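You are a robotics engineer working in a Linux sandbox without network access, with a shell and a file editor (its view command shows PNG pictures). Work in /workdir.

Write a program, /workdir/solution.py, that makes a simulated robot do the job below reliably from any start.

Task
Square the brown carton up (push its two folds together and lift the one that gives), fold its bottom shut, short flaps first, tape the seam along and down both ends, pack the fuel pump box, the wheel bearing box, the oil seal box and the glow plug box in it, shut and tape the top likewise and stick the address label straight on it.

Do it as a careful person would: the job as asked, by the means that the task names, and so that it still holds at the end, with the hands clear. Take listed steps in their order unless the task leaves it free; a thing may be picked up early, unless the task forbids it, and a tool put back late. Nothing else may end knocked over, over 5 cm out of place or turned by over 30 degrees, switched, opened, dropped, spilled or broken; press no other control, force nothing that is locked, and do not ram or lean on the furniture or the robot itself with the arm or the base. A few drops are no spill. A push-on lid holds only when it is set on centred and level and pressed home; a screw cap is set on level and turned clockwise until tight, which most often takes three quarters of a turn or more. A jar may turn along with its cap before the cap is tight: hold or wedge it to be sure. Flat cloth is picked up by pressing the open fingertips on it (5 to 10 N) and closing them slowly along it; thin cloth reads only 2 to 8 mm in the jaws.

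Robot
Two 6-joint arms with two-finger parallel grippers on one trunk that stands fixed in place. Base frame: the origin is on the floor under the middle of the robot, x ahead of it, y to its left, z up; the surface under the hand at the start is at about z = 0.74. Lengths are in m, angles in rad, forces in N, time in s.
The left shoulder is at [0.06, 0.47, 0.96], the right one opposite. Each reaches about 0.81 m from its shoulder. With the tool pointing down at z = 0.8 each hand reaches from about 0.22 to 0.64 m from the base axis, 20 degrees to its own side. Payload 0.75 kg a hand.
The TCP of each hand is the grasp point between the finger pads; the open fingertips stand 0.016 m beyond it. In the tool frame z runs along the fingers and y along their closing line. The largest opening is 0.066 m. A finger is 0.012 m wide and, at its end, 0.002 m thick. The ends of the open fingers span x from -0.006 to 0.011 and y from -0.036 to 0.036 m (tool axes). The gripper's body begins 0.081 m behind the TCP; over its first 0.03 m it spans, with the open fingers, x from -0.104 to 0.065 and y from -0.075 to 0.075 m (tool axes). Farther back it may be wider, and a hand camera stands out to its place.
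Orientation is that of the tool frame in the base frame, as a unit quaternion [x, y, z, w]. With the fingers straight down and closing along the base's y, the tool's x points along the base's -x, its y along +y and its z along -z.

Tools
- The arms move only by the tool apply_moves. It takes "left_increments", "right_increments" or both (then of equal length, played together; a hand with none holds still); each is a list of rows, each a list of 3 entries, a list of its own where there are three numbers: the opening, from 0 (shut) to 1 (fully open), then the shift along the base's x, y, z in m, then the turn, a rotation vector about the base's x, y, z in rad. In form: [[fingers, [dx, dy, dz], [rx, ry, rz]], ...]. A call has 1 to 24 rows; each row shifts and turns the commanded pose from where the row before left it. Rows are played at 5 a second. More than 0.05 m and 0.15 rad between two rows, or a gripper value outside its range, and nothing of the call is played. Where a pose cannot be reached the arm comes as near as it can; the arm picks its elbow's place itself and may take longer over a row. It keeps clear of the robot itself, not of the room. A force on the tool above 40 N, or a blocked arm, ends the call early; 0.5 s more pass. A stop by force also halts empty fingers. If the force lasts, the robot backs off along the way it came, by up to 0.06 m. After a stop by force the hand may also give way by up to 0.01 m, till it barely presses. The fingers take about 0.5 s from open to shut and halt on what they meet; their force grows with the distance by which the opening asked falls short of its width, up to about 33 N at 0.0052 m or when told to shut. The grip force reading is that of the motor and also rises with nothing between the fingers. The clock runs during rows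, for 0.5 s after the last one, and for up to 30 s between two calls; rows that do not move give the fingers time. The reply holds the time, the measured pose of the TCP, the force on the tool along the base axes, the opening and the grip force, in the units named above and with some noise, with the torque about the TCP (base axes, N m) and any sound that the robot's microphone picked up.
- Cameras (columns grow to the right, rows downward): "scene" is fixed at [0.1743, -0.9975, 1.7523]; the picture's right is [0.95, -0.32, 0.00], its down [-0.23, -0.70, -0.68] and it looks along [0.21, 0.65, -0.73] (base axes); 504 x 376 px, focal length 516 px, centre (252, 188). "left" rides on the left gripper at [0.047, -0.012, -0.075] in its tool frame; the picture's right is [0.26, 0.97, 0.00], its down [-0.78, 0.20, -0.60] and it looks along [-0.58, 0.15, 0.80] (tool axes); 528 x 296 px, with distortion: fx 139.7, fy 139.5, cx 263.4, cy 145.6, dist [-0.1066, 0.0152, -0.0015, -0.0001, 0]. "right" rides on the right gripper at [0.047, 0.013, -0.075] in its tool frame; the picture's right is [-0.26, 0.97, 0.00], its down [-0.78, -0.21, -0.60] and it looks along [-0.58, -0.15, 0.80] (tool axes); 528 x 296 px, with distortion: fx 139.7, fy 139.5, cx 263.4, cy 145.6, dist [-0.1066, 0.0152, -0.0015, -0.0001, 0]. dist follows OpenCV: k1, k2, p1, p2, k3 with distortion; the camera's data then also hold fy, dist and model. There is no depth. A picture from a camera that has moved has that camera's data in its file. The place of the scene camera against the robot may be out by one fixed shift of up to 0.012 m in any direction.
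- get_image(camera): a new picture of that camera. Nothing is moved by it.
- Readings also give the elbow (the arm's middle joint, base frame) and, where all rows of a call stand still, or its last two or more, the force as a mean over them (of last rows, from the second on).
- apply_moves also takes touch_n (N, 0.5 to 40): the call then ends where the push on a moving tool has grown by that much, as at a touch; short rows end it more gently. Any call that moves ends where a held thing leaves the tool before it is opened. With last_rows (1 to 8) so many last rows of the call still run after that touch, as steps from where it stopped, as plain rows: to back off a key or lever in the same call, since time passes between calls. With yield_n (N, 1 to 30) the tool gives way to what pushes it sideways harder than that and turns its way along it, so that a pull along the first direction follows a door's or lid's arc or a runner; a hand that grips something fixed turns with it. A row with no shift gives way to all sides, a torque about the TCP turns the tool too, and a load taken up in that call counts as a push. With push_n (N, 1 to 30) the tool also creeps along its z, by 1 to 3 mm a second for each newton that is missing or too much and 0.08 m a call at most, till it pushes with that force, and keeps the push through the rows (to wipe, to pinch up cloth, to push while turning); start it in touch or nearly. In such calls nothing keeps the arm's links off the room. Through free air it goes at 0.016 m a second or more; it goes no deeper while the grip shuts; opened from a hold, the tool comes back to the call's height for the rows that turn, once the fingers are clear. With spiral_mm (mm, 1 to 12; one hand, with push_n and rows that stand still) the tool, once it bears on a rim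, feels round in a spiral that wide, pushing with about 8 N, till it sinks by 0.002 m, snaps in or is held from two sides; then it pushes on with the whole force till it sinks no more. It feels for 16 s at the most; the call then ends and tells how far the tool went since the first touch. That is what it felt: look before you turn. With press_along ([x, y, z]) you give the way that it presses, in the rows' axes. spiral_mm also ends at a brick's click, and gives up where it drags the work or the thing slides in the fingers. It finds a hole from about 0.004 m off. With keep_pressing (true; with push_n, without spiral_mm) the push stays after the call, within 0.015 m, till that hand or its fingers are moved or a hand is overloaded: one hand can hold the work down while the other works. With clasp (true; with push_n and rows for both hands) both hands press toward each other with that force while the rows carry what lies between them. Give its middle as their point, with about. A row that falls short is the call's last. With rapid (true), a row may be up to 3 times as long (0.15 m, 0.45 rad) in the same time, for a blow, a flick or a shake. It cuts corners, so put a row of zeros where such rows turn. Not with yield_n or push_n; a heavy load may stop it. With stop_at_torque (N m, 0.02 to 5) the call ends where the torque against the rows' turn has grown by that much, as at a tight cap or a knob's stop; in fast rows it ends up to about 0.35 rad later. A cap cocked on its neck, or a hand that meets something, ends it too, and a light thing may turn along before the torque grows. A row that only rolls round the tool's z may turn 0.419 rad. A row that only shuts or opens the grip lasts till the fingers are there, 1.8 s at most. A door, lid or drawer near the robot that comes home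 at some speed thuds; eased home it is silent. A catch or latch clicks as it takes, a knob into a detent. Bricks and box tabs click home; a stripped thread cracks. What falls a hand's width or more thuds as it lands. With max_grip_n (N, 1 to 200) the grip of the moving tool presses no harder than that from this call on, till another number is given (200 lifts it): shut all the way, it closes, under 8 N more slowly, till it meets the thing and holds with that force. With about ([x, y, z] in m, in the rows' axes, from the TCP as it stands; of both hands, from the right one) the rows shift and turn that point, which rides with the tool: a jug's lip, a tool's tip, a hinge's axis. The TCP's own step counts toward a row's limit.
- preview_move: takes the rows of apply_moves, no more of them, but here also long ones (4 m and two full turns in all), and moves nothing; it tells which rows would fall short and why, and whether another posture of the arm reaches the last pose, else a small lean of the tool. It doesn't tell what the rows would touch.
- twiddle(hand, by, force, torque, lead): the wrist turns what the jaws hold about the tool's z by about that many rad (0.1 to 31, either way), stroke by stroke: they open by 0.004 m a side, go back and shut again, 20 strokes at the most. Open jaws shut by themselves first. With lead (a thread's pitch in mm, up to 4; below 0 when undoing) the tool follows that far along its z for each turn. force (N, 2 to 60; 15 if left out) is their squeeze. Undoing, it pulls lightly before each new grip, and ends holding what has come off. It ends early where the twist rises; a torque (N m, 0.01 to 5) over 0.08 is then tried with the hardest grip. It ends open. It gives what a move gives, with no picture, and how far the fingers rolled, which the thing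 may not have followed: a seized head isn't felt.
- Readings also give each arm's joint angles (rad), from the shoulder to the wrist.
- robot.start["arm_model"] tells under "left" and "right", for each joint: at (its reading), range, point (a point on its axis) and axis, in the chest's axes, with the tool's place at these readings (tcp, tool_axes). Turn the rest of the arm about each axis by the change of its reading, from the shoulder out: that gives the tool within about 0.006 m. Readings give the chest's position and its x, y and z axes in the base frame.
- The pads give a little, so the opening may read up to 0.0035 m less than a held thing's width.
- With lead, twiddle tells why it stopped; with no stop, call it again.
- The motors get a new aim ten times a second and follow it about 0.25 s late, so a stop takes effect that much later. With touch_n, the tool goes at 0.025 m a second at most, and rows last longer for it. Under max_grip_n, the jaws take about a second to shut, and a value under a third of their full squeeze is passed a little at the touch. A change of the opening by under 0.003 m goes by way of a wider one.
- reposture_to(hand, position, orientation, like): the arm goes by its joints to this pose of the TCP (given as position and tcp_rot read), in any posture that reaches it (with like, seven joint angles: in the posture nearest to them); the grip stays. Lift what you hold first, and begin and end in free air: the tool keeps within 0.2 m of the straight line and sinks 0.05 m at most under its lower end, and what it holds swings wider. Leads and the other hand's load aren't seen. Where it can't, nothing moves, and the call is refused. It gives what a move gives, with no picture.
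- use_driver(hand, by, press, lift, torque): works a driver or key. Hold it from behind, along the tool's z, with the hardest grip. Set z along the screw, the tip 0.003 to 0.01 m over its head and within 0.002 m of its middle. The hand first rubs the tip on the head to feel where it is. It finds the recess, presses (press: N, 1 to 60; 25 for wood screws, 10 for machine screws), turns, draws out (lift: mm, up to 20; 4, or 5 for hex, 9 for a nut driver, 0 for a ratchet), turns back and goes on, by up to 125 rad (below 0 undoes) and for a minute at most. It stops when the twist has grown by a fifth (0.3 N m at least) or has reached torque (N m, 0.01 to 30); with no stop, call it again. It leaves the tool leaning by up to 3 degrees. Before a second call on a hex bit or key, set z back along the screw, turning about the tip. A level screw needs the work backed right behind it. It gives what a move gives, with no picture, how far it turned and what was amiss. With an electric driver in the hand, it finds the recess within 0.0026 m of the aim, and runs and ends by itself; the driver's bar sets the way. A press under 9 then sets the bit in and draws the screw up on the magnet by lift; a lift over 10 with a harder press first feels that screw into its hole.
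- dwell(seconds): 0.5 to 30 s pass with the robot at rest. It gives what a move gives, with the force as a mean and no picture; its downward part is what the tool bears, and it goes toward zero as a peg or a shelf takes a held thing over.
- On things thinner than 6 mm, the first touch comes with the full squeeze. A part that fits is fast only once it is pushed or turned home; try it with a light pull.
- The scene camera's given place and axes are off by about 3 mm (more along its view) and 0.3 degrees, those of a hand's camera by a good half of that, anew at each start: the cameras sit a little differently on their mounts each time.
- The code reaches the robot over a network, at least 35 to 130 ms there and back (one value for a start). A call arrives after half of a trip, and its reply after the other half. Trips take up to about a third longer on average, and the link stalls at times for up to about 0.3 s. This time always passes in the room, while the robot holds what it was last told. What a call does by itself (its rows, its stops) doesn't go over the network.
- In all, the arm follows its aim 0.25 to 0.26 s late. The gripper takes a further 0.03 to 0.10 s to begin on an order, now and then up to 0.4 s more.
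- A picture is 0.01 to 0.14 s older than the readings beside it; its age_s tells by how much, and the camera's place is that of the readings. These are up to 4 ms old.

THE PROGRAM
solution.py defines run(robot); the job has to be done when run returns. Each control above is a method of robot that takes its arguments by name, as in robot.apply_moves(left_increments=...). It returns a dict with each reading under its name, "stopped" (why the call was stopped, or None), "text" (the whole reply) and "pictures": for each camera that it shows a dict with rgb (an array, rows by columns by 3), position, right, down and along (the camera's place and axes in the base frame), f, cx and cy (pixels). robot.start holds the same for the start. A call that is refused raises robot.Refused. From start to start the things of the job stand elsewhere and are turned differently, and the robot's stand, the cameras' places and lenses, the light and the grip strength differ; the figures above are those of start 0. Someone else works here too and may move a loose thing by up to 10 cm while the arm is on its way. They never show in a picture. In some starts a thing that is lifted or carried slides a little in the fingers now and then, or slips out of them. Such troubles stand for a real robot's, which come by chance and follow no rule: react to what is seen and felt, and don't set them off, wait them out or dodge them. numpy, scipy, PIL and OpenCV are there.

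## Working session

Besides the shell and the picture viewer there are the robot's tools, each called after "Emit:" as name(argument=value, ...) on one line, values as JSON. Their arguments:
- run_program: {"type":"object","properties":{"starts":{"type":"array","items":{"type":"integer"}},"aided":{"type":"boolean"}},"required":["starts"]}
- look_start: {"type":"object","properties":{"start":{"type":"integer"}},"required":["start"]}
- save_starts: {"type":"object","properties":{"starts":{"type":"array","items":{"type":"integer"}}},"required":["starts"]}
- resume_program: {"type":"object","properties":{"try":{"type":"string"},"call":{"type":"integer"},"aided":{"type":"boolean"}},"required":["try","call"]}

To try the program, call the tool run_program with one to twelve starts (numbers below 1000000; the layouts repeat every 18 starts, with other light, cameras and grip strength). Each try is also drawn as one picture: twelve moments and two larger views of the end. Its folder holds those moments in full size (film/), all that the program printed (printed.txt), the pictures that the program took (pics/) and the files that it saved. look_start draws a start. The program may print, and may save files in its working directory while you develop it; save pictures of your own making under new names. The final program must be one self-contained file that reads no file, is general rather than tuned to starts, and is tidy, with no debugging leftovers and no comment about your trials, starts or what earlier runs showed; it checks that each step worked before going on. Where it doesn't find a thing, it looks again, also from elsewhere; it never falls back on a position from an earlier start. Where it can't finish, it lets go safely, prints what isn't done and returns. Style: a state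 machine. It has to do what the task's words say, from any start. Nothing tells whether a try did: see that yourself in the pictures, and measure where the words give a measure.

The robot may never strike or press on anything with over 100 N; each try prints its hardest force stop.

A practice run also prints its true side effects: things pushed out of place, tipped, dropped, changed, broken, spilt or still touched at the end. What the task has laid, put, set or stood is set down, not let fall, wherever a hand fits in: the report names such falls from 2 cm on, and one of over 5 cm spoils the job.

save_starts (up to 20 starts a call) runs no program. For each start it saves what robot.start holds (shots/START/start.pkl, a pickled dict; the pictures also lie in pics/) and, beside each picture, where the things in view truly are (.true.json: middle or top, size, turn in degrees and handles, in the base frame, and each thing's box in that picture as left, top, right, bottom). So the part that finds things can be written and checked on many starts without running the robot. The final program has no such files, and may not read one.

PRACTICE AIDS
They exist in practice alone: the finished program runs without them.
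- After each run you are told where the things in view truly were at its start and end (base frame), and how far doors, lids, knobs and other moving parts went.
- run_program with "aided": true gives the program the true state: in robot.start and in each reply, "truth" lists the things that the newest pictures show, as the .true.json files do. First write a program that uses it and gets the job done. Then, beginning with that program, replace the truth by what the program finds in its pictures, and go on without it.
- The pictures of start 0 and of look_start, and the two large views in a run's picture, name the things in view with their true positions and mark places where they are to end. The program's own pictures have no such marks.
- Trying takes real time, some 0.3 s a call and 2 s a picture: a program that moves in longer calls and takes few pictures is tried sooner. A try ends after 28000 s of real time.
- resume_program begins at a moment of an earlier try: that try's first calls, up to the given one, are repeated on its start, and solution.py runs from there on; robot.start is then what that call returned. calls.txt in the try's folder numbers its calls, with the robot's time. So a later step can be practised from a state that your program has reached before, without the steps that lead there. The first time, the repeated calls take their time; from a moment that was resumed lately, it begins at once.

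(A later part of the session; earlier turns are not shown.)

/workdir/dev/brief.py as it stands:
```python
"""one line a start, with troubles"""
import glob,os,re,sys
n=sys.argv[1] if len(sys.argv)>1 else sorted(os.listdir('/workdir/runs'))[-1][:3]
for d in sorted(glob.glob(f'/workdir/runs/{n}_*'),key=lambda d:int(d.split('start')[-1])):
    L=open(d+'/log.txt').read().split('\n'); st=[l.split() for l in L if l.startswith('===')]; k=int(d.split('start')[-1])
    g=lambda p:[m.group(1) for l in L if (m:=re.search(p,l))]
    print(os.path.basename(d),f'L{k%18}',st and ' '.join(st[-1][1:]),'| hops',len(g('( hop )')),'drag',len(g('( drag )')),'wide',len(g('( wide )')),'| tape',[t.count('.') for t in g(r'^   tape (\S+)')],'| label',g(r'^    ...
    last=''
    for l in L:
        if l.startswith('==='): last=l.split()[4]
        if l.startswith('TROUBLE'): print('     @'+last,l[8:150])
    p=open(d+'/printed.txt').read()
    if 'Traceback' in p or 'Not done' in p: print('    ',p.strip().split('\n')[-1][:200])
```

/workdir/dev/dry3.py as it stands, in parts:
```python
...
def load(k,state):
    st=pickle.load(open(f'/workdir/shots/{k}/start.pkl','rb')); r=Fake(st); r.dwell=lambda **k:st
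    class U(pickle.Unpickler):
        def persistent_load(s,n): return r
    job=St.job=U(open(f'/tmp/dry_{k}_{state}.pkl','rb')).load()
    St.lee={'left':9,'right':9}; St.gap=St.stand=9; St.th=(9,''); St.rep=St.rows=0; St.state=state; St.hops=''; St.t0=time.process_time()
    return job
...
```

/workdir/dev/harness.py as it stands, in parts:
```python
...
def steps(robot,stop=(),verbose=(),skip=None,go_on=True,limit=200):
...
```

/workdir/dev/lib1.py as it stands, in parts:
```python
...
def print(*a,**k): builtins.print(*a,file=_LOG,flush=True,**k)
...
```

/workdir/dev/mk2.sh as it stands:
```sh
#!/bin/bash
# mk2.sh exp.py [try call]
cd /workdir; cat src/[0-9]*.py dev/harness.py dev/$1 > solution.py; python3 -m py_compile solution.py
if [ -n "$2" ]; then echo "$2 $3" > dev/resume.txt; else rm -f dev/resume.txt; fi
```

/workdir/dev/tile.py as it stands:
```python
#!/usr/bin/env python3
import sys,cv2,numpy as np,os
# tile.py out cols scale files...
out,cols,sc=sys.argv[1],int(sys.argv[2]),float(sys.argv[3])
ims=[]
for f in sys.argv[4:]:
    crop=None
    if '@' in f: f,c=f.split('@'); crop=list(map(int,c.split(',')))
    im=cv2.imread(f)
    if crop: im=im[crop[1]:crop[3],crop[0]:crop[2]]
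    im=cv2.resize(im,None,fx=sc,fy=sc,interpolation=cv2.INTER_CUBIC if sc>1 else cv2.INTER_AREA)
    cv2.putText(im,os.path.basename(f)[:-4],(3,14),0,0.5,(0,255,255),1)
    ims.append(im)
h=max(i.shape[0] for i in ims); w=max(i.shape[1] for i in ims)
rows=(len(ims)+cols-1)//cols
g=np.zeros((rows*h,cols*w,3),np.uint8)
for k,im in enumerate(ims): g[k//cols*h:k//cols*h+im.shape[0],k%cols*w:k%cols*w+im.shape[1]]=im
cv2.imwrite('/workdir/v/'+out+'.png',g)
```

```bash
cd /workdir; mkdir -p keep; cp solution.py keep/sol_094.py; cp -r src keep/src_094; ls runs/094_start23 | head; ls runs/094_start23/film; grep -n -i "stop\|limit" runs/094_start23/calls.txt | head; head -3 runs/094_start23/calls.txt
```

```text
calls.txt
film
film.png
pics
printed.txt
solution.py
00_0s.png
01_86s.png
02_169s.png
03_317s.png
04_446s.png
05_595s.png
06_741s.png
07_888s.png
08_979s.png
09_1010s.png
10_1118s.png
11_1200s.png
1 0.8 s reposture_to
2 2.7 s apply_moves
3 2.8 s get_image
```

View /workdir/runs/094_start23/film.png

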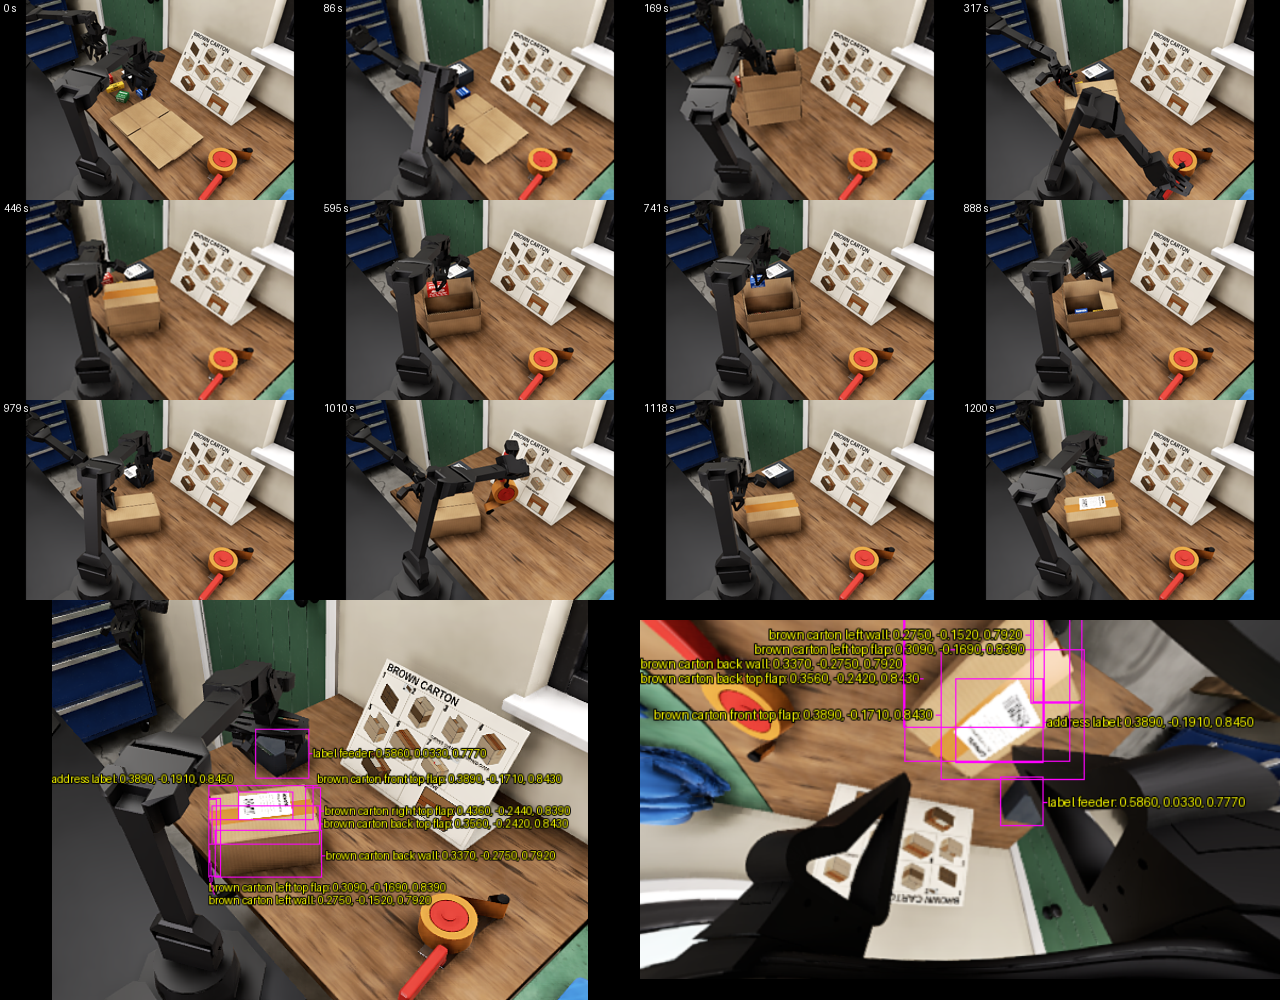

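```bash
cd /workdir; grep -n "reposture" runs/094_start23/calls.txt | awk '{printf "%s@%s ",$1,$2}'; echo; ls runs/094_start23/pics | sed -n '1,400p' | grep png | tr '\n' ' ' | cut -c1-3500
```

```text
1:1@0.8 6:6@6.6 18:18@24.4 48:48@78.2 89:89@128.6 115:115@162.1 160:160@227.3 163:163@235.5 294:294@397.5 463:463@634.5 468:468@640.6 
000_left.png 000_right.png 000_scene.png 003_right.png 006_right.png 009_left.png 012_left.png 014_left.png 017_left.png 019_left.png 024_right.png 026_right.png 029_right.png 031_right.png 035_right.png 037_scene.png 040_right.png 041_scene.png 053_right.png 054_scene.png 060_left.png 061_right.png 062_scene.png 063_left.png 064_right.png 065_scene.png 102_right.png 103_scene.png 108_left.png 111_left.png 113_left.png 129_left.png 130_right.png 132_scene.png 139_right.png 140_left.png 141_scene.png 143_right.png 144_left.png 145_scene.png 151_right.png 152_left.png 153_scene.png 168_right.png 169_scene.png 181_right.png 182_scene.png 206_right.png 207_left.png 208_scene.png 243_right.png 244_left.png 245_scene.png 249_right.png 250_scene.png 254_right.png 255_scene.png 261_right.png 262_left.png 263_scene.png 267_right.png 268_left.png 269_scene.png 340_right.png 341_scene.png 345_right.png 349_right.png 350_scene.png 380_right.png 381_left.png 382_scene.png 389_right.png 390_left.png 391_scene.png 409_right.png 410_left.png 411_scene.png 415_left.png 417_left.png 441_left.png 445_right.png 451_right.png 463_right.png 464_left.png 465_scene.png 476_right.png 477_scene.png 481_right.png 487_right.png 509_left.png 511_left.png 513_left.png 516_right.png 518_right.png 520_right.png 522_scene.png 525_right.png 526_right.png 532_right.png 557_right.png 562_right.png 568_right.png 580_right.png 581_left.png 582_scene.png 598_right.png 599_scene.png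 603_right.png 604_right.png 610_right.png 619_right.png 620_left.png 621_scene.png 634_right.png 635_scene.png 638_left.png 644_left.png 658_left.png 662_right.png 669_right.png 680_right.png 681_left.png 682_scene.png 696_right.png 697_scene.png 708_right.png 709_scene.png 722_right.png 723_scene.png 742_right.png 743_left.png 744_scene.png 773_right.png 774_left.png 775_scene.png 778_right.png 779_scene.png 783_right.png 784_scene.png 792_right.png 793_left.png 794_scene.png 798_right.png 799_left.png 800_scene.png 862_right.png 863_scene.png 867_right.png 870_right.png 871_scene.png 874_left.png 875_scene.png 888_right.png 889_scene.png 915_right.png 916_scene.png 
```

```bash
cd /workdir; sed -n '440,512p' runs/094_start23/calls.txt | awk '{printf "%s:%s:%s ",$1,$2,substr($4,1,5)}'; P=runs/094_start23/pics; python3 dev/tile.py t 3 0.9 $P/441_left.png $P/445_right.png $P/451_right.png $P/481_right.png $P/487_right.png $P/509_left.png $P/516_right.png $P/520_right.png $P/522_scene.png
```

```text
440:607.5:get_i 441:607.6:get_i 442:610.8:apply 443:615.8:apply 444:618.0:apply 445:618.0:get_i 446:619.4:apply 447:620.2:apply 448:621.1:apply 449:621.9:apply 450:622.6:apply 451:622.7:get_i 452:623.7:apply 453:624.9:apply 454:625.7:apply 455:626.4:apply 456:627.2:apply 457:628.0:apply 458:628.6:apply 459:629.6:apply 460:631.0:apply 461:632.4:apply 462:633.8:apply 463:634.5:repos 464:635.5:apply 465:636.9:apply 466:638.4:apply 467:639.8:apply 468:640.6:repos 469:642.0:apply 470:644.8:apply 471:646.0:apply 472:646.1:get_i 473:648.1:apply 474:648.2:get_i 475:650.2:apply 476:650.3:get_i 477:652.3:apply 478:654.3:apply 479:654.4:get_i 480:656.4:apply 481:656.5:get_i 482:658.6:apply 483:658.6:get_i 484:659.9:apply 485:659.9:get_i 486:667.1:apply 487:669.1:apply 488:669.1:get_i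 489:669.4:get_i 490:671.0:apply 491:671.8:apply 492:672.6:apply 493:673.4:apply 494:674.2:apply 495:674.2:get_i 496:675.2:apply 497:676.2:apply 498:677.0:apply 499:677.8:apply 500:678.6:apply 501:679.7:apply 502:681.1:apply 503:688.6:apply 504:690.4:apply 505:695.8:apply 506:697.3:apply 507:699.5:apply 508:700.6:apply 509:701.5:apply 510:702.3:apply 511:703.1:apply 512:703.9:apply 
```

View /workdir/v/t.png

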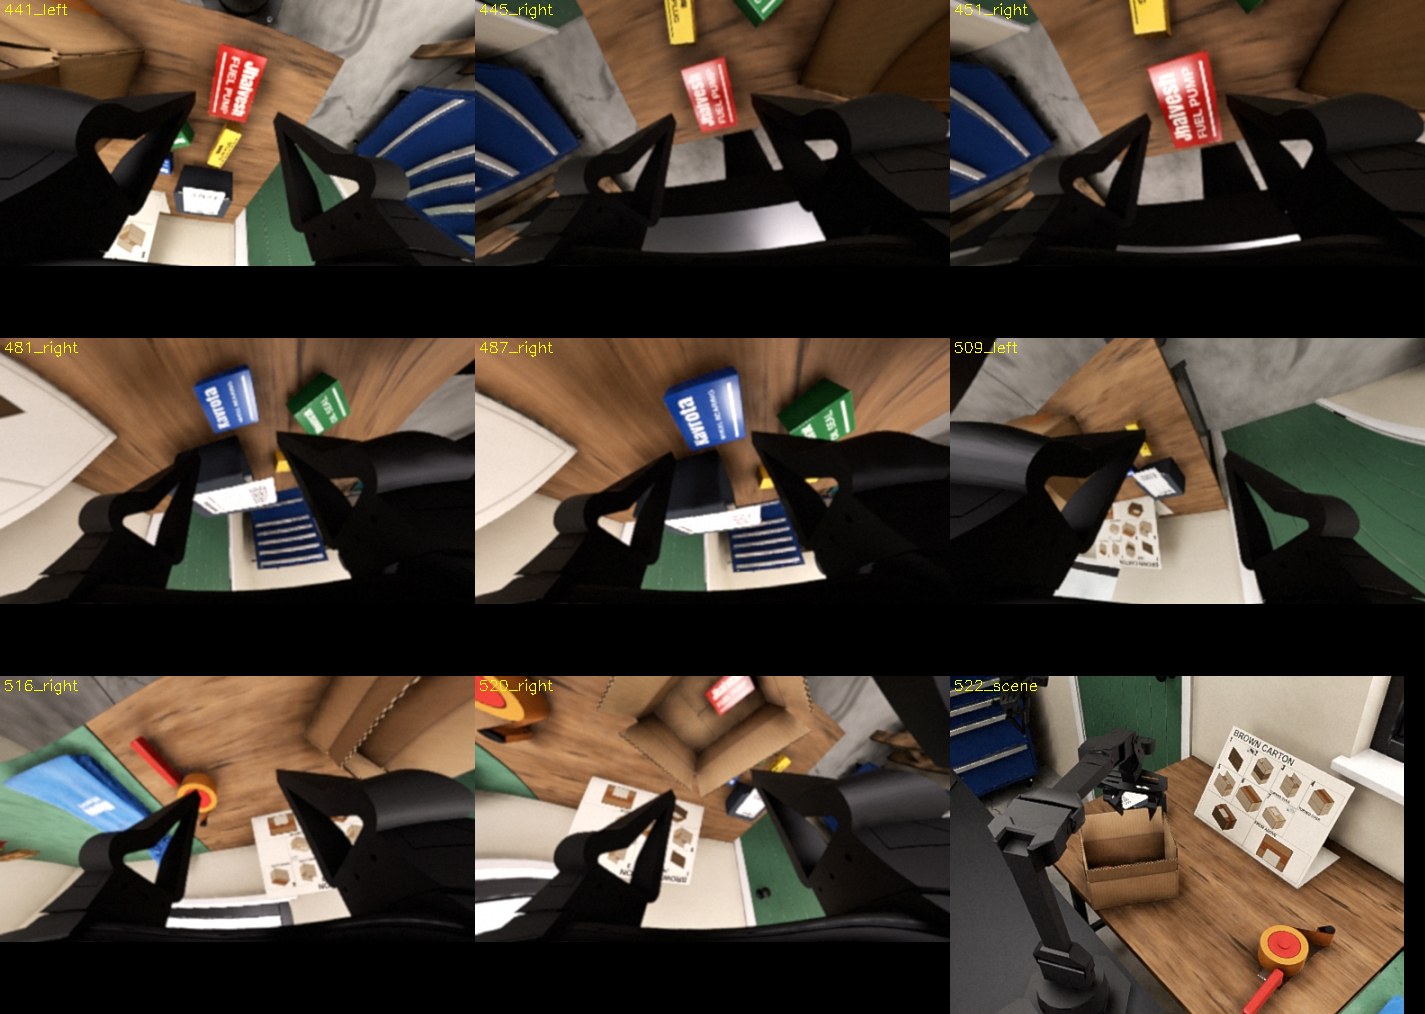

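```bash
cd /workdir; cat > dev/x3.py <<'E'
def run(robot): steps(robot,verbose=('pack','take_gun'),stop=('take_label',))
E
dev/mk2.sh x3.py; sed -n 1,3p runs/094_start27/printed.txt | cut -c1-100; grep "repos" runs/094_start27/calls.txt | awk '{printf "%s@%s ",$1,$2}'
```

```text
take_gun: a move was cut short (stopped in row 8 (right hand): the held thing left the tool; the com
pack: a move was cut short (stopped in row 16 (right hand): the held thing left the tool; the comman
pack: the fuel pump box is not in the right hand
1@0.8 6@7.0 18@24.5 68@100.0 108@155.8 133@189.0 162@227.7 177@251.4 250@342.1 255@348.2 257@352.1 293@409.7 429@573.5 549@788.2 554@794.5 592@844.4 596@849.1 633@884.1 799@1107.7 804@1113.8 909@1273.3 1040@1437.9 
```

Emit:
run_program(starts=[23,27], aided=true)

```text
start 23: the program ran to its end; ended at 1068 s after 807 calls; force stops 0; side effects: none; picture: runs/095_start23/film.png
truly, at the start (base frame, m): fuel pump box middle [0.428, 0.136, 0.76], turned -9.0 degrees; brown carton inside top [0.38, -0.227, 0.818], turned -90.0 degrees; wheel bearing box middle [0.529, -0.08, 0.752], turned -93.0 degrees; oil seal box middle [0.429, -0.041, 0.756], turned -59.0 degrees; glow plug box middle [0.442, 0.051, 0.754], turned 169.0 degrees; address label middle [0.56, 0.033, 0.815], turned -90.0 degrees; brown carton back bottom flap middle [0.336, -0.377, 0.751], turned to 0.0 degrees (shut 90.0, open 0.0); brown carton back wall middle [0.425, -0.377, 0.751], turned to 178.0 degrees (shut 90.0, open 0.0); brown carton front bottom flap middle [0.336, -0.227, 0.742], turned to 0.0 degrees (shut 90.0, open 0.0); brown carton right bottom flap middle [0.34, -0.412, 0.744], turned to -0.0 degrees (shut 90.0, open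 0.0); brown carton left bottom flap middle [0.34, -0.192, 0.748], turned to 0.0 degrees (shut 90.0, open 0.0); brown carton right wall middle [0.425, -0.412, 0.744], turned to 2.0 degrees (shut 90.0, open 0.0); brown carton left wall middle [0.425, -0.192, 0.748], turned to 2.0 degrees (shut 90.0, open 0.0); label feeder middle [0.586, 0.033, 0.777], turned -90.0 degrees; brown carton back top flap middle [0.514, -0.377, 0.751], turned to 0.0 degrees (shut 90.0, open 0.0); brown carton front top flap middle [0.514, -0.227, 0.742], turned to 0.0 degrees (shut 90.0, open 0.0)
truly, at the end (base frame, m): brown carton middle [0.415, -0.147, 0.792], turned -30.0 degrees; address label middle [0.56, 0.033, 0.815], turned -90.0 degrees; brown carton left top flap middle [0.316, -0.178, 0.839], turned to 89.7 degrees (shut 90.0, open 0.0); brown carton left wall middle [0.282, -0.16, 0.792], turned to 87.5 degrees (shut 90.0, open 0.0); brown carton front top flap middle [0.396, -0.181, 0.843], turned to 89.8 degrees (shut 90.0, open 0.0); brown carton back top flap middle [0.363, -0.251, 0.843], turned to 90.1 degrees (shut 90.0, open 0.0); brown carton back wall middle [0.344, -0.284, 0.792], turned to 92.5 degrees (shut 90.0, open 0.0); brown carton right top flap middle [0.442, -0.254, 0.839], turned to 89.7 degrees (shut 90.0, open 0.0); brown carton right wall middle [0.476, -0.271, 0.792], turned to 87.5 degrees (shut 90.0, open 0.0); label feeder middle [0.586, 0.033, 0.777], turned -90.0 degrees
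truly, parts that move: brown carton back bottom flap turns from 90 (shut) to 0 (open) degrees: 0 at the start, -24.9 to 90.3 on the way, 90 at the end; brown carton back wall turns from 90 (shut) to 0 (open) degrees: 178 at the start, 45 to 178 on the way, 92.5 at the end; brown carton front bottom flap turns from 90 (shut) to 0 (open) degrees: 0 at the start, -5.1 to 90.4 on the way, 90 at the end; brown carton right bottom flap turns from 90 (shut) to 0 (open) degrees: -0 at the start, -0 to 113.3 on the way, 89.7 at the end; brown carton left bottom flap turns from 90 (shut) to 0 (open) degrees: 0 at the start, 0 to 114.4 on the way, 89.7 at the end; brown carton right wall turns from 90 (shut) to 0 (open) degrees: 2 at the start, 2 to 135 on the way, 87.5 at the end; brown carton left wall turns from 90 (shut) to 0 (open) degrees: 2 at the start, 2 to 135 on the way, 87.5 at the end; brown carton back top flap turns from 90 (shut) to 0 (open) degrees: 0 at the start, -45.9 to 90.3 on the way, 90.1 at the end

start 27: the program ran to its end; ended at 1580 s after 1207 calls; force stops 0; side effects: none; picture: runs/095_start27/film.png
truly, at the start (base frame, m): fuel pump box middle [0.417, 0.181, 0.76], turned 72.0 degrees; brown carton inside top [0.356, -0.153, 0.818], turned -85.0 degrees; wheel bearing box middle [0.298, 0.028, 0.752], turned -1.0 degrees; oil seal box middle [0.415, 0.045, 0.756], turned -101.0 degrees; glow plug box middle [0.3, 0.14, 0.754], turned 82.0 degrees; address label middle [0.539, 0.17, 0.815], turned -105.0 degrees; brown carton back wall middle [0.414, -0.298, 0.751], turned to 178.0 degrees (shut 90.0, open 0.0); brown carton back top flap middle [0.503, -0.29, 0.751], turned to 0.0 degrees (shut 90.0, open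 0.0); brown carton left wall middle [0.397, -0.114, 0.748], turned to 2.0 degrees (shut 90.0, open 0.0); brown carton back bottom flap middle [0.326, -0.306, 0.751], turned to 0.0 degrees (shut 90.0, open 0.0); brown carton front top flap middle [0.489, -0.141, 0.742], turned to 0.0 degrees (shut 90.0, open 0.0); brown carton left top flap middle [0.481, -0.106, 0.748], turned to 0.0 degrees (shut 90.0, open 0.0); brown carton front bottom flap middle [0.312, -0.157, 0.742], turned to 0.0 degrees (shut 90.0, open 0.0); brown carton left bottom flap middle [0.312, -0.122, 0.748], turned to 0.0 degrees (shut 90.0, open 0.0); leaflet middle [0.676, -0.19, 0.873], turned -81.0 degrees; label feeder middle [0.564, 0.163, 0.777], turned -105.0 degrees
truly, at the end (base frame, m): brown carton middle [0.42, -0.137, 0.792], turned -29.0 degrees; brown carton inside top [0.383, -0.204, 0.748], turned -29.0 degrees; address label middle [0.539, 0.17, 0.815], turned -105.0 degrees; brown carton left top flap middle [0.322, -0.168, 0.839], turned to 89.7 degrees (shut 90.0, open 0.0); brown carton left wall middle [0.288, -0.151, 0.792], turned to 87.5 degrees (shut 90.0, open 0.0); brown carton front top flap middle [0.402, -0.17, 0.843], turned to 89.5 degrees (shut 90.0, open 0.0); brown carton back top flap middle [0.369, -0.241, 0.843], turned to 89.8 degrees (shut 90.0, open 0.0); brown carton back wall middle [0.351, -0.274, 0.792], turned to 92.5 degrees (shut 90.0, open 0.0); brown carton right top flap middle [0.449, -0.243, 0.839], turned to 89.7 degrees (shut 90.0, open 0.0); label feeder middle [0.564, 0.163, 0.777], turned -105.0 degrees; leaflet middle [0.681, -0.188, 0.873], turned -80.0 degrees
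truly, parts that move: brown carton back wall turns from 90 (shut) to 0 (open) degrees: 178 at the start, 45 to 178 on the way, 92.5 at the end; brown carton back top flap turns from 90 (shut) to 0 (open) degrees: 0 at the start, -46.4 to 90.2 on the way, 89.8 at the end; brown carton left wall turns from 90 (shut) to 0 (open) degrees: 2 at the start, 2 to 135 on the way, 87.5 at the end; brown carton back bottom flap turns from 90 (shut) to 0 (open) degrees: 0 at the start, -29.6 to 90.3 on the way, 90 at the end; brown carton front top flap turns from 90 (shut) to 0 (open) degrees: 0 at the start, -35.4 to 90.4 on the way, 89.5 at the end; brown carton left top flap turns from 90 (shut) to 0 (open) degrees: 0 at the start, -1.3 to 110.7 on the way, 89.7 at the end; brown carton front bottom flap turns from 90 (shut) to 0 (open) degrees: 0 at the start, -5.3 to 90.3 on the way, 90 at the end; brown carton left bottom flap turns from 90 (shut) to 0 (open) degrees: 0 at the start, 0 to 113 on the way, 89.7 at the end
put_gun_back: a move was cut short (stopped in row 3 (right hand): the held thing left the tool; the commanded pose is now the measured one)
```

```bash
cd /workdir; python3 dev/brief.py 095; awk '/hop wheel/{f=1} f{print; n++} n>45{exit}' runs/095_start23/log.txt | cut -c1-150
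```

```text
095_start23 L5 take_label at call 807 t=1067 cpu=66 | hops 7 drag 0 wide 2 | tape [0, 0] | label [] | down [2, -4, 1, 1]
095_start27 L9 take_label at call 1207 t=1580 cpu=106 | hops 20 drag 0 wide 0 | tape [0, 0] | label [] | down [2, -3, 4, 3]
     @1149 put_gun_back a move was cut short (stopped in row 3 (right hand): the held thing left the tool; the commanded pose is now the measured one)
   hop wheel bearing box right tilt15 (357,10,740)
    travel:735 #457 r (522,-85,835) e(-1,1,1) r(-0,0,0) F(-5,-4,1) w66.0 lee0.30
  again #458 wheel bearing box moved 1 q0.56 at(525,-80)-3 err(-4,-0,0)
    move:738 #459 r (524,-84,793) e(-1,-0,0) r(-0,0,-0) F(-1,-1,0) w66.0 lee0.23
    settle:739 #459 r (524,-84,793) e(-1,-0,0) r(-0,0,-0) F(-1,-1,0) w66.0 lee0.23
  again #460 wheel bearing box moved 0 q0.53 at(525,-80)-3 err(-4,0,-0)
    move:743 #461 r (524,-84,783) e(-1,-0,-1) r(-0,0,0) F(-2,-2,1) w66.0 lee0.21
    move:744 #462 r (526,-84,766) e(1,0,1) r(-0,-0,-0) F(-1,1,2) w66.0 lee0.19
    settle:745 #466 r (526,-84,764) e(2,-0,-0) r(0,-0,-0) F(4,3,-1) w66.0 lee0.18
    fingers:746 #467 r (526,-84,764) e(2,0,-0) r(0,-0,-0) F(5,4,2) w55.4 lee0.19
    shift:749 #468 r (524,-86,797) e(-1,-2,-8) r(-1,1,-0) F(1,0,-3) w55.4 lee0.24
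    travel:793 #471 r (358,4,799) e(-1,-2,-6) r(-1,0,0) F(3,4,-3) w55.4 lee0.37
    move:758 #472 r (358,6,771) e(-1,-0,-2) r(-0,0,0) F(1,0,-1) w55.4 lee0.32
    settle:759 #472 r (358,6,771) e(-1,-0,-2) r(-0,0,0) F(1,0,-1) w55.4 lee0.32
    feel:761 #476 r (358,7,765) e(-1,1,4) r(0,0,0) F(-2,-5,7) w55.4 lee0.31
    release:767 #477 r (358,6,760) e(-2,-0,-1) r(-0,0,0) F(-0,-1,1) w66.0 lee0.30
    shift:795 #478 r (356,5,827) e(-3,-1,-4) r(-1,1,0) F(0,0,-2) w66.0 lee0.41
  again #479 wheel bearing box moved 2 q0.45 at(355,9)30 err(-5,-1,-0)
=== pack at call 479 t=645 cpu=46
    travel:30 #481 r (362,-271,1030) e(2,-1,0) r(-0,-0,0) F(2,1,0) w66.0 lee0.93
   hop wheel bearing box right tilt10 False
    travel:735 #483 r (351,8,835) e(-1,1,0) r(0,-0,-0) F(-2,-3,1) w66.0 lee0.47
  again #484 wheel bearing box moved 1 q0.56 at(355,9)30 err(-5,-1,0)
    move:738 #485 r (351,10,793) e(-2,3,1) r(0,-0,0) F(-0,0,0) w66.0 lee0.40
    settle:739 #489 r (355,8,793) e(2,1,0) r(0,-0,-0) F(0,1,0) w66.0 lee0.40
  again #490 wheel bearing box moved 0 q0.54 at(355,9)31 err(-5,-1,1)
    move:743 #491 r (355,9,789) e(2,2,4) r(1,-0,-0) F(2,0,1) w66.0 lee0.40
    move:744 #492 r (354,7,766) e(1,-0,2) r(0,-0,0) F(-0,-1,0) w66.0 lee0.36
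    settle:745 #496 r (355,8,765) e(2,1,-0) r(0,-0,-0) F(2,2,-0) w66.0 lee0.35
    fingers:746 #497 r (354,9,766) e(1,2,1) r(1,-0,0) F(2,3,1) w55.4 lee0.35
    shift:749 #498 r (352,8,802) e(-0,1,-3) r(0,0,-0) F(2,2,-2) w55.4 lee0.42
    travel:801 #502 r (335,-195,1000) e(-1,0,-3) r(-0,1,0) F(3,4,-1) w55.4 lee0.72
  follow #505 o(377,-214,793) az151 w(-0.00,-0.01,1.00) th93 U(-18,-1,-24,1) L(90,90,90,90) | q0.48 e(-5,-2,-1) r(-0,0,-1) th+1 U(0,1,3,1)
    move:803 #506 r (336,-195,912) e(0,-0,-2) r(0,0,0) F(1,0,-0) w55.4 lee0.98
    settle:804 #510 r (333,-196,912) e(-2,-2,-1) r(-0,1,0) F(0,-0,-2) w55.4 lee0.99
    move:758 #511 r (337,-192,823) e(1,2,2) r(0,-0,0) F(1,0,-0) w55.4 lee0.82
    settle:759 #511 r (337,-192,823) e(1,2,2) r(0,-0,0) F(1,0,-0) w55.4 lee0.82
    feel:761 #515 r (338,-193,814) e(2,2,5) r(0,-1,0) F(0,-3,8) w55.4 lee0.81
    release:767 #516 r (337,-192,811) e(1,2,2) r(1,-0,-0) F(1,1,1) w66.0 lee0.80
    shift:806 #517 r (335,-193,843) e(-0,1,4) r(0,-0,0) F(-0,0,-2) w66.0 lee0.87
    move:807 #518 r (334,-195,977) e(-1,-0,4) r(0,-0,0) F(0,-1,-1) w66.0 lee0.82
  follow #520 o(378,-214,793) az150 w(0.00,0.00,1.00) th93 U(-18,-1,-24,1) L(90,90,90,90) | q0.52 e(-4,-2,-1) r(0,-0,-0) th+0 U(1,1,2,1)
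   packed wheel bearing box (-5,-2,-0) 0.58 (46,-1,-3)
=== pack at call 520 t=700 cpu=49
    travel:30 #521 r (362,-270,1032) e(2,0,2) r(-0,0,-0) F(2,2,1) w66.0 lee0.92
   hop oil seal box right tilt10 False
```

```bash
cd /workdir; grep -n "^===\|TROUBLE\|tape \|NOTE" runs/095_start27/log.txt | cut -c1-170
```

```text
2:   brow 0.65(-0,0,0) tape 0.60(-0,-0,1) leaf 0.63(0,0,0) addr 0.56(-1,-0,1) fuel 0.53(-0,-0,0) whee 0.58(-0,1,0) oil  0.57(-1,0,-0) glow 0.66(-1,0,0)
5:=== lay_out at call 31 t=46 cpu=15
10:=== take_flap at call 69 t=99 cpu=20
13:=== lift at call 108 t=144 cpu=22
14:=== square_up at call 113 t=161 cpu=22
17:=== stand_up at call 140 t=200 cpu=24
21:=== fold_short at call 156 t=213 cpu=26
26:=== fold_long at call 176 t=251 cpu=26
29:=== shut at call 201 t=282 cpu=27
33:=== take_gun at call 233 t=324 cpu=27
35:  again #237 tape gun moved 3 q0.60 at(437,-572)15 err(2,-1,0)
36:  again #239 tape gun moved 0 q0.60 at(437,-572)15 err(2,-1,0)
39:  again #245 tape gun moved 1 q0.59 at(437,-573)15 err(2,-2,0)
45:=== tape at call 253 t=346 cpu=30
55:      NOTE #323 heard: snap
56:=== put_gun_back at call 328 t=427 cpu=33
57:  again #339 tape gun moved 6 q0.61 at(443,-571)16 err(2,-0,1)
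58:=== check_tape at call 339 t=447 cpu=34
60:   tape #################################################################
61:=== turn_over at call 347 t=471 cpu=35
78:=== spread at call 386 t=525 cpu=37
87:=== pack at call 417 t=570 cpu=39
108:=== pack at call 441 t=608 cpu=47
129:=== pack at call 467 t=655 cpu=52
138:=== pack at call 477 t=670 cpu=53
148:      NOTE #486 right hand out of reach, approached as far as the arm can: row 2 (row 2: the arm would meet the robot's body; short by 0.01 m and 0.0 rad)
150:      NOTE #487 right hand out of reach, approached as far as the arm can: row 1 (row 1: the arm would meet the robot's body; short by 0.004 m and 0.0 rad)
151:      NOTE #488 right hand out of reach, approached as far as the arm can: row 1 (row 1: the arm would meet the robot's body; short by 0.005 m and 0.0 rad)
152:      NOTE #489 right hand out of reach, approached as far as the arm can: row 1 (row 1: the arm would meet the robot's body; short by 0.004 m and 0.0 rad)
153:      NOTE #490 right hand out of reach, approached as far as the arm can: row 1 (row 1: the arm would meet the robot's body; short by 0.004 m and 0.0 rad)
164:=== pack at call 503 t=708 cpu=56
180:=== pack at call 527 t=736 cpu=58
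196:=== pack at call 551 t=763 cpu=61
213:=== pack at call 576 t=790 cpu=63
229:=== pack at call 600 t=817 cpu=66
245:=== pack at call 624 t=844 cpu=68
261:=== pack at call 648 t=871 cpu=70
277:=== pack at call 672 t=898 cpu=72
293:=== pack at call 696 t=925 cpu=75
309:=== pack at call 720 t=952 cpu=77
325:=== pack at call 744 t=979 cpu=79
351:=== pack at call 781 t=1020 cpu=82
377:=== pack at call 822 t=1068 cpu=85
397:=== pack at call 851 t=1103 cpu=86
423:=== pack at call 889 t=1156 cpu=89
443:=== pack at call 913 t=1193 cpu=91
469:=== pack at call 959 t=1261 cpu=94
470:=== fold_short at call 959 t=1261 cpu=94
475:=== fold_long at call 990 t=1305 cpu=95
478:=== shut at call 1015 t=1337 cpu=96
482:=== take_gun at call 1050 t=1383 cpu=96
484:  again #1054 tape gun moved 0 q0.60 at(443,-571)16 err(2,0,1)
487:  again #1061 tape gun moved 1 q0.59 at(443,-572)16 err(2,-1,1)
493:=== tape at call 1071 t=1405 cpu=98
496:      NOTE #1091 heard: snap, rip
502:      NOTE #1136 heard: rip, snap, rip
504:      NOTE #1139 heard: rip, snap
506:=== put_gun_back at call 1149 t=1489 cpu=100
507:      NOTE #1153 stopped in row 3 (right hand): the held thing left the tool; the commanded pose is now the measured one
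508:TROUBLE put_gun_back a move was cut short (stopped in row 3 (right hand): the held thing left the tool; the commanded pose is now the measured one)
512:=== recover at call 1156 t=1501 cpu=101
515:=== check_tape at call 1199 t=1558 cpu=105
517:   tape #################################################################
518:=== take_label at call 1207 t=1580 cpu=106
```

```bash
cd /workdir; sed -n '87,200p' runs/095_start27/log.txt | grep -v "settle\|move:\|fingers" | cut -c1-150; echo ...; grep " hop \| again .* moved .*" runs/095_start27/log.txt | sed -n '20,75p' | cut -c1-110
```

```text
=== pack at call 417 t=570 cpu=39
    travel:30 #418 l (359,269,1030) e(-1,-1,0) r(0,0,-0) F(2,-2,1) w66.1 lee0.93
    travel:30 #419 r (298,-623,1030) e(-2,-3,-0) r(0,0,-0) F(2,-0,0) w66.1 lee0.92
   hop fuel pump box left tilt30 (369,136,740)
    travel:735 #420 l (409,158,849) e(-0,0,-0) r(0,0,0) F(-2,3,0) w66.1 lee0.49
  again #421 fuel pump box moved 1 q0.55 at(416,181)71 err(-1,-0,-1)
  again #423 fuel pump box moved 0 q0.53 at(416,181)71 err(-1,-0,-1)
    shift:749 #427 l (405,160,811) e(-4,2,-8) r(1,1,-0) F(-1,1,-5) w51.7 lee0.44
    travel:793 #428 l (355,117,813) e(-2,2,-6) r(0,1,-0) F(2,-4,-5) w51.7 lee0.48
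    feel:761 #438 l (354,119,777) e(-3,4,5) r(1,1,-0) F(-2,4,3) w51.7 lee0.41
    release:767 #439 l (354,119,777) e(-3,4,5) r(1,1,-0) F(1,-2,-0) w65.5 lee0.41
    shift:795 #440 l (355,117,852) e(-2,2,10) r(0,0,-0) F(0,1,-2) w65.5 lee0.55
  again #441 fuel pump box moved 1 q0.56 at(366,141)59 err(-1,-0,-1)
=== pack at call 441 t=608 cpu=47
    travel:30 #442 l (360,271,1029) e(0,1,-1) r(-0,-0,0) F(2,-2,1) w65.5 lee0.93
   hop fuel pump box right tilt40 (266,-336,740)
    travel:735 #444 r (357,131,847) e(-4,-1,-0) r(0,0,0) F(-2,-4,0) w66.1 lee0.37
  again #445 fuel pump box moved 3 q0.57 at(367,138)59 err(0,-3,-1)
  again #446 fuel pump box moved 0 q0.57 at(367,138)59 err(0,-3,-1)
  again #450 fuel pump box moved 0 q0.51 at(368,138)60 err(1,-3,0)
    shift:749 #457 r (359,125,806) e(-3,-4,-12) r(-1,1,-0) F(2,4,-5) w51.7 lee0.31
    travel:793 #461 r (262,-349,815) e(-3,-3,-2) r(-0,1,0) F(0,0,-2) w51.7 lee0.45
    feel:761 #464 r (264,-348,779) e(-2,-2,-0) r(-0,0,0) F(-2,-1,4) w51.7 lee0.21
    release:767 #465 r (264,-348,779) e(-2,-2,-0) r(-0,0,1) F(-0,1,1) w65.5 lee0.20
    shift:795 #466 r (268,-348,851) e(2,-2,1) r(-0,-0,0) F(-0,0,-1) w65.5 lee0.48
  again #467 fuel pump box moved 3 q0.47 at(262,-335)89 err(2,-0,-1)
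=== pack at call 467 t=655 cpu=52
    travel:30 #468 r (299,-622,1031) e(-1,-2,1) r(0,0,0) F(0,0,-2) w65.5 lee0.91
   hop fuel pump box right tilt10 False
    travel:735 #469 r (261,-341,850) e(-1,-3,-1) r(-0,0,0) F(0,0,2) w65.5 lee0.58
  again #470 fuel pump box moved 1 q0.52 at(263,-336)90 err(3,-1,-0)
  again #476 fuel pump box moved 54 q0.54 at(242,-386)91 err(3,-1,1)
  again #477 fuel pump box moved 0 q0.54 at(242,-386)91 err(3,-1,1)
=== pack at call 477 t=670 cpu=53
    travel:30 #478 r (298,-622,1029) e(-2,-2,-1) r(0,0,-0) F(-0,0,-2) w65.5 lee0.92
   hop fuel pump box right tilt0 (266,-399,740)
    travel:735 #479 r (242,-389,850) e(-0,-3,-1) r(-0,1,-0) F(0,-0,1) w65.5 lee0.51
  again #480 fuel pump box moved 2 q0.54 at(240,-386)90 err(1,-1,0)
  again #481 fuel pump box moved 0 q0.54 at(240,-386)90 err(1,-1,0)
  again #484 fuel pump box moved 0 q0.54 at(240,-386)90 err(1,-1,0)
      NOTE #486 right hand out of reach, approached as far as the arm can: row 2 (row 2: the arm would meet the robot's body; short by 0.01 m and 0.0 
      NOTE #487 right hand out of reach, approached as far as the arm can: row 1 (row 1: the arm would meet the robot's body; short by 0.004 m and 0.0
      NOTE #488 right hand out of reach, approached as far as the arm can: row 1 (row 1: the arm would meet the robot's body; short by 0.005 m and 0.0
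      NOTE #489 right hand out of reach, approached as far as the arm can: row 1 (row 1: the arm would meet the robot's body; short by 0.004 m and 0.0
      NOTE #490 right hand out of reach, approached as far as the arm can: row 1 (row 1: the arm would meet the robot's body; short by 0.004 m and 0.0
    shift:749 #492 r (247,-381,834) e(7,4,13) r(0,-0,-0) F(1,0,-5) w51.7 lee0.50
    travel:793 #494 r (269,-397,845) e(3,1,24) r(-1,-0,0) F(-1,-1,-3) w51.7 lee0.57
    feel:761 #500 r (250,-404,791) e(-15,-6,5) r(-2,2,-1) F(-2,-1,11) w51.7 lee0.48
    release:767 #501 r (250,-404,791) e(-15,-6,5) r(-2,2,-1) F(-0,2,-0) w65.5 lee0.48
    shift:795 #502 r (266,-400,862) e(-0,-1,6) r(-1,0,-1) F(-0,0,-2) w65.5 lee0.59
  again #503 fuel pump box moved 3 q0.41 at(250,-403)-1 err(3,2,0)
=== pack at call 503 t=708 cpu=56
    travel:30 #504 r (302,-618,1058) e(2,2,28) r(-1,-0,-0) F(0,-0,-1) w65.5 lee0.84
   hop fuel pump box right tilt10 False
    travel:735 #505 r (256,-400,887) e(3,3,26) r(-0,-0,-0) F(0,0,2) w65.5 lee0.69
  again #506 fuel pump box moved 1 q0.49 at(249,-403)-1 err(2,2,0)
    travel:62 #513 l (379,221,969) e(-1,1,-1) r(0,0,-0) F(-2,2,-1) w65.5 lee1.09
    travel:62 #515 l (358,32,999) e(-2,2,-1) r(0,0,-0) F(-2,4,-1) w65.5 lee0.72
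    travel:62 #517 l (521,201,999) e(1,1,-1) r(0,0,-0) F(-5,3,-1) w65.5 lee0.70
    travel:30 #519 l (361,269,1030) e(1,-1,0) r(-0,0,0) F(2,-2,0) w65.5 lee0.93
    travel:62 #520 r (363,-476,1008) e(3,4,28) r(-1,-1,-0) F(2,-0,-1) w65.5 lee1.02
    travel:62 #522 r (522,-398,1046) e(2,2,26) r(-1,-1,-0) F(-4,-1,-1) w65.5 lee0.79
    travel:62 #524 r (404,-196,1066) e(4,4,26) r(0,-1,-0) F(2,2,2) w65.5 lee0.76
    travel:30 #526 r (303,-620,1058) e(3,0,28) r(-1,-0,-0) F(2,-1,1) w65.5 lee0.84
  again #527 fuel pump box moved inf q0.45 at(248,-408)-0 err(1,-3,1)
=== pack at call 527 t=736 cpu=58
   hop fuel pump box right tilt10 False
    travel:735 #528 r (252,-406,886) e(2,3,25) r(-0,-0,-0) F(0,0,1) w65.5 lee0.67
  again #529 fuel pump box moved 5 q0.49 at(248,-403)-0 err(1,2,1)
  again #530 fuel pump box moved 0 q0.48 at(248,-403)-0 err(1,2,1)
    travel:62 #537 l (378,220,969) e(-2,-0,-1) r(0,0,-0) F(-2,1,-0) w65.5 lee1.09
    travel:62 #539 l (358,29,1001) e(-2,-1,1) r(0,0,-0) F(-2,4,-2) w65.5 lee0.71
    travel:62 #541 l (523,202,1001) e(3,2,1) r(0,0,0) F(-0,0,0) w65.5 lee0.70
    travel:30 #543 l (360,271,1029) e(-0,1,-1) r(-0,-0,-0) F(3,-1,1) w65.5 lee0.93
    travel:62 #544 r (364,-479,1007) e(4,1,27) r(-1,-1,-0) F(0,0,-0) w65.5 lee1.02
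    travel:62 #546 r (526,-398,1046) e(6,2,26) r(-0,-1,0) F(-3,-0,-2) w65.5 lee0.79
    travel:62 #548 r (403,-197,1067) e(3,3,27) r(-0,-1,0) F(3,2,1) w65.5 lee0.76
    travel:30 #550 r (303,-619,1058) e(3,1,28) r(-1,-1,0) F(2,-0,0) w65.5 lee0.85
  again #551 fuel pump box moved inf q0.47 at(248,-409)-1 err(1,-4,0)
=== pack at call 551 t=763 cpu=61
   hop fuel pump box right tilt10 False
    travel:735 #552 r (252,-408,887) e(1,1,26) r(-0,-1,-0) F(0,-0,1) w65.5 lee0.67
  again #553 fuel pump box moved 5 q0.52 at(248,-404)-0 err(1,1,1)
  again #554 fuel pump box moved 0 q0.49 at(248,-404)-0 err(1,1,1)
...
   hop fuel pump box right tilt10 False
  again #470 fuel pump box moved 1 q0.52 at(263,-336)90 err(3,-1,-0)
  again #476 fuel pump box moved 54 q0.54 at(242,-386)91 err(3,-1,1)
  again #477 fuel pump box moved 0 q0.54 at(242,-386)91 err(3,-1,1)
   hop fuel pump box right tilt0 (266,-399,740)
  again #480 fuel pump box moved 2 q0.54 at(240,-386)90 err(1,-1,0)
  again #481 fuel pump box moved 0 q0.54 at(240,-386)90 err(1,-1,0)
  again #484 fuel pump box moved 0 q0.54 at(240,-386)90 err(1,-1,0)
  again #503 fuel pump box moved 3 q0.41 at(250,-403)-1 err(3,2,0)
   hop fuel pump box right tilt10 False
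  again #506 fuel pump box moved 1 q0.49 at(249,-403)-1 err(2,2,0)
  again #527 fuel pump box moved inf q0.45 at(248,-408)-0 err(1,-3,1)
   hop fuel pump box right tilt10 False
  again #529 fuel pump box moved 5 q0.49 at(248,-403)-0 err(1,2,1)
  again #530 fuel pump box moved 0 q0.48 at(248,-403)-0 err(1,2,1)
  again #551 fuel pump box moved inf q0.47 at(248,-409)-1 err(1,-4,0)
   hop fuel pump box right tilt10 False
  again #553 fuel pump box moved 5 q0.52 at(248,-404)-0 err(1,1,1)
  again #554 fuel pump box moved 0 q0.49 at(248,-404)-0 err(1,1,1)
  again #560 fuel pump box moved 3 q0.34 at(250,-405)-1 err(3,-0,0)
  again #576 fuel pump box moved inf q0.47 at(248,-409)-1 err(1,-4,-0)
   hop fuel pump box right tilt10 False
  again #578 fuel pump box moved 5 q0.49 at(248,-404)-1 err(1,1,0)
  again #579 fuel pump box moved 0 q0.50 at(248,-404)-0 err(1,1,1)
  again #600 fuel pump box moved inf q0.46 at(247,-412)-2 err(0,-7,-1)
   hop fuel pump box right tilt10 False
  again #602 fuel pump box moved 8 q0.48 at(248,-404)-1 err(1,1,0)
  again #603 fuel pump box moved 0 q0.49 at(248,-404)-1 err(1,1,0)
  again #624 fuel pump box moved inf q0.47 at(248,-409)-1 err(1,-4,0)
   hop fuel pump box right tilt10 False
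  again #626 fuel pump box moved 5 q0.48 at(248,-404)-1 err(1,1,0)
  again #627 fuel pump box moved 0 q0.48 at(248,-404)-1 err(1,1,0)
  again #648 fuel pump box moved inf q0.47 at(248,-409)-1 err(1,-4,0)
   hop fuel pump box right tilt10 False
  again #650 fuel pump box moved 5 q0.47 at(247,-404)-1 err(0,1,0)
  again #651 fuel pump box moved 0 q0.49 at(248,-404)-1 err(1,1,0)
  again #672 fuel pump box moved inf q0.47 at(248,-409)-1 err(1,-4,0)
   hop fuel pump box right tilt10 False
  again #674 fuel pump box moved 5 q0.50 at(247,-404)-1 err(0,1,0)
  again #675 fuel pump box moved 0 q0.49 at(247,-403)-1 err(0,2,0)
  again #696 fuel pump box moved inf q0.47 at(248,-409)-1 err(1,-4,0)
   hop fuel pump box right tilt10 False
  again #698 fuel pump box moved 5 q0.49 at(247,-404)-1 err(0,1,0)
  again #699 fuel pump box moved 0 q0.49 at(248,-404)-1 err(1,1,0)
  again #720 fuel pump box moved inf q0.46 at(248,-409)-1 err(1,-4,0)
   hop fuel pump box right tilt10 False
  again #722 fuel pump box moved 5 q0.45 at(247,-404)-1 err(0,1,0)
  again #723 fuel pump box moved 0 q0.48 at(247,-404)-1 err(0,1,0)
  again #744 fuel pump box moved inf q0.47 at(247,-409)-1 err(0,-4,0)
   hop fuel pump box right tilt10 False
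  again #746 fuel pump box moved 5 q0.47 at(247,-404)-1 err(0,1,0)
  again #747 fuel pump box moved 0 q0.50 at(248,-404)-1 err(1,1,0)
  again #753 fuel pump box moved 4 q0.36 at(251,-401)-0 err(4,4,1)
  again #754 fuel pump box moved 0 q0.35 at(251,-401)-1 err(4,4,0)
   hop wheel bearing box right tilt10 False
  again #785 wheel bearing box moved 2 q0.62 at(300,27)-1 err(2,-1,-0)
```

```bash
cd /workdir; sed -n '493,520p' runs/095_start27/log.txt | cut -c1-220; python3 - <<'E'
import pickle,glob,os
for f in sorted(glob.glob('/workdir/runs/095_start27/p1*.pkl')):
    n=int(os.path.basename(f)[1:5])
    if n<1140: continue
    c,p,tr,rd=pickle.load(open(f,'rb'))
    for t in tr:
        if 'gun' in t['name']: print(n,c,t['centre'],t['yaw'],t.get('tilt'))
E
```

```text
=== tape at call 1071 t=1405 cpu=98
  follow_gun #1077 x(-4,-1,-6)(1,59,0) truth-est centre(2,2,1) handle(1,2,1) tilt91 roller in carton(-160,-1,-13) o(386,-206,792)
   GUN on wall #1090  carton(-125,0,-56) o(385,-206,792) T0.82 w22.1 11 {'snap', 'rip'}
      NOTE #1091 heard: snap, rip
   GUN on top #1105  carton(-75,-2,12) o(385,-206,792) T-0.48 w21.8 14 {'snap', 'rip'}
   GUN half #1108  carton(19,1,9) o(385,-206,792) T-0.03 w21.8 17 {'snap', 'rip'}
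   GUN end #1125  carton(106,1,12) o(385,-206,792) T0.19 w21.8 19 {'snap', 'rip'}
   GUN past #1129  carton(144,1,1) o(385,-206,792) T-0.39 w21.8 19 {'snap', 'rip'}
   GUN near wall #1135  carton(122,-3,-15) o(385,-206,792) T-0.86 w22.1 20 {'snap', 'rip'}
      NOTE #1136 heard: rip, snap, rip
   GUN down #1138  carton(121,3,-73) o(385,-206,792) T-0.97 w22.7 22 {'snap', 'rip'}
      NOTE #1139 heard: rip, snap
   GUN cut #1141  carton(131,-3,-61) o(386,-206,792) T-0.74 w22.7 23 {'snap', 'rip'}
=== put_gun_back at call 1149 t=1489 cpu=100
      NOTE #1153 stopped in row 3 (right hand): the held thing left the tool; the commanded pose is now the measured one
TROUBLE put_gun_back a move was cut short (stopped in row 3 (right hand): the held thing left the tool; the commanded pose is now the measured one)
 #1153 l (358,272,1027) e(-2,2,-3) r(-0,1,-0) F(-1,0,-0) w0.0 lee0.93
 #1153 r (401,-599,887) e(0,0,0) r(0,0,0) F(0,0,-2) w0.0 lee0.63
   TRUTH trouble #1156 o(385,-205,792) az-29 w(-0.00,-0.00,-1.00) th88 U(90,90,90,90) L(90,90,90,90)
=== recover at call 1156 t=1501 cpu=101
  follow #1184 no truth
  follow #1184 no truth
=== check_tape at call 1199 t=1558 cpu=105
  follow #1207 o(385,-206,792) az151 w(0.00,0.00,1.00) th92 U(90,90,90,90) L(90,90,90,90) | q0.39 e(1,-1,0) r(0,-0,0) th+2 U(0,0,0,0)
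   tape #################################################################
=== take_label at call 1207 t=1580 cpu=106
sounds {'snap', 'rip'}
1140 left [0.248, -0.127, 0.939] -25.0 89
1141 scene [0.248, -0.127, 0.939] -25.0 89
1154 scene [0.422, -0.613, 0.769] 26.0 0
1155 left [0.422, -0.613, 0.769] 26.0 0
1156 right [0.422, -0.613, 0.769] 26.0 0
1171 left [0.422, -0.613, 0.769] 26.0 0
1173 left [0.422, -0.613, 0.769] 26.0 0
1175 left [0.422, -0.613, 0.769] 26.0 0
1178 right [0.422, -0.613, 0.769] 26.0 0
1180 right [0.422, -0.613, 0.769] 26.0 0
1184 scene [0.422, -0.613, 0.769] 26.0 0
1186 left [0.422, -0.613, 0.769] 26.0 0
1188 left [0.422, -0.613, 0.769] 26.0 0
1190 left [0.422, -0.613, 0.769] 26.0 0
1193 right [0.422, -0.613, 0.769] 26.0 0
1195 right [0.422, -0.613, 0.769] 26.0 0
1199 scene [0.422, -0.613, 0.769] 26.0 0
1202 right [0.422, -0.613, 0.769] 26.0 0
```

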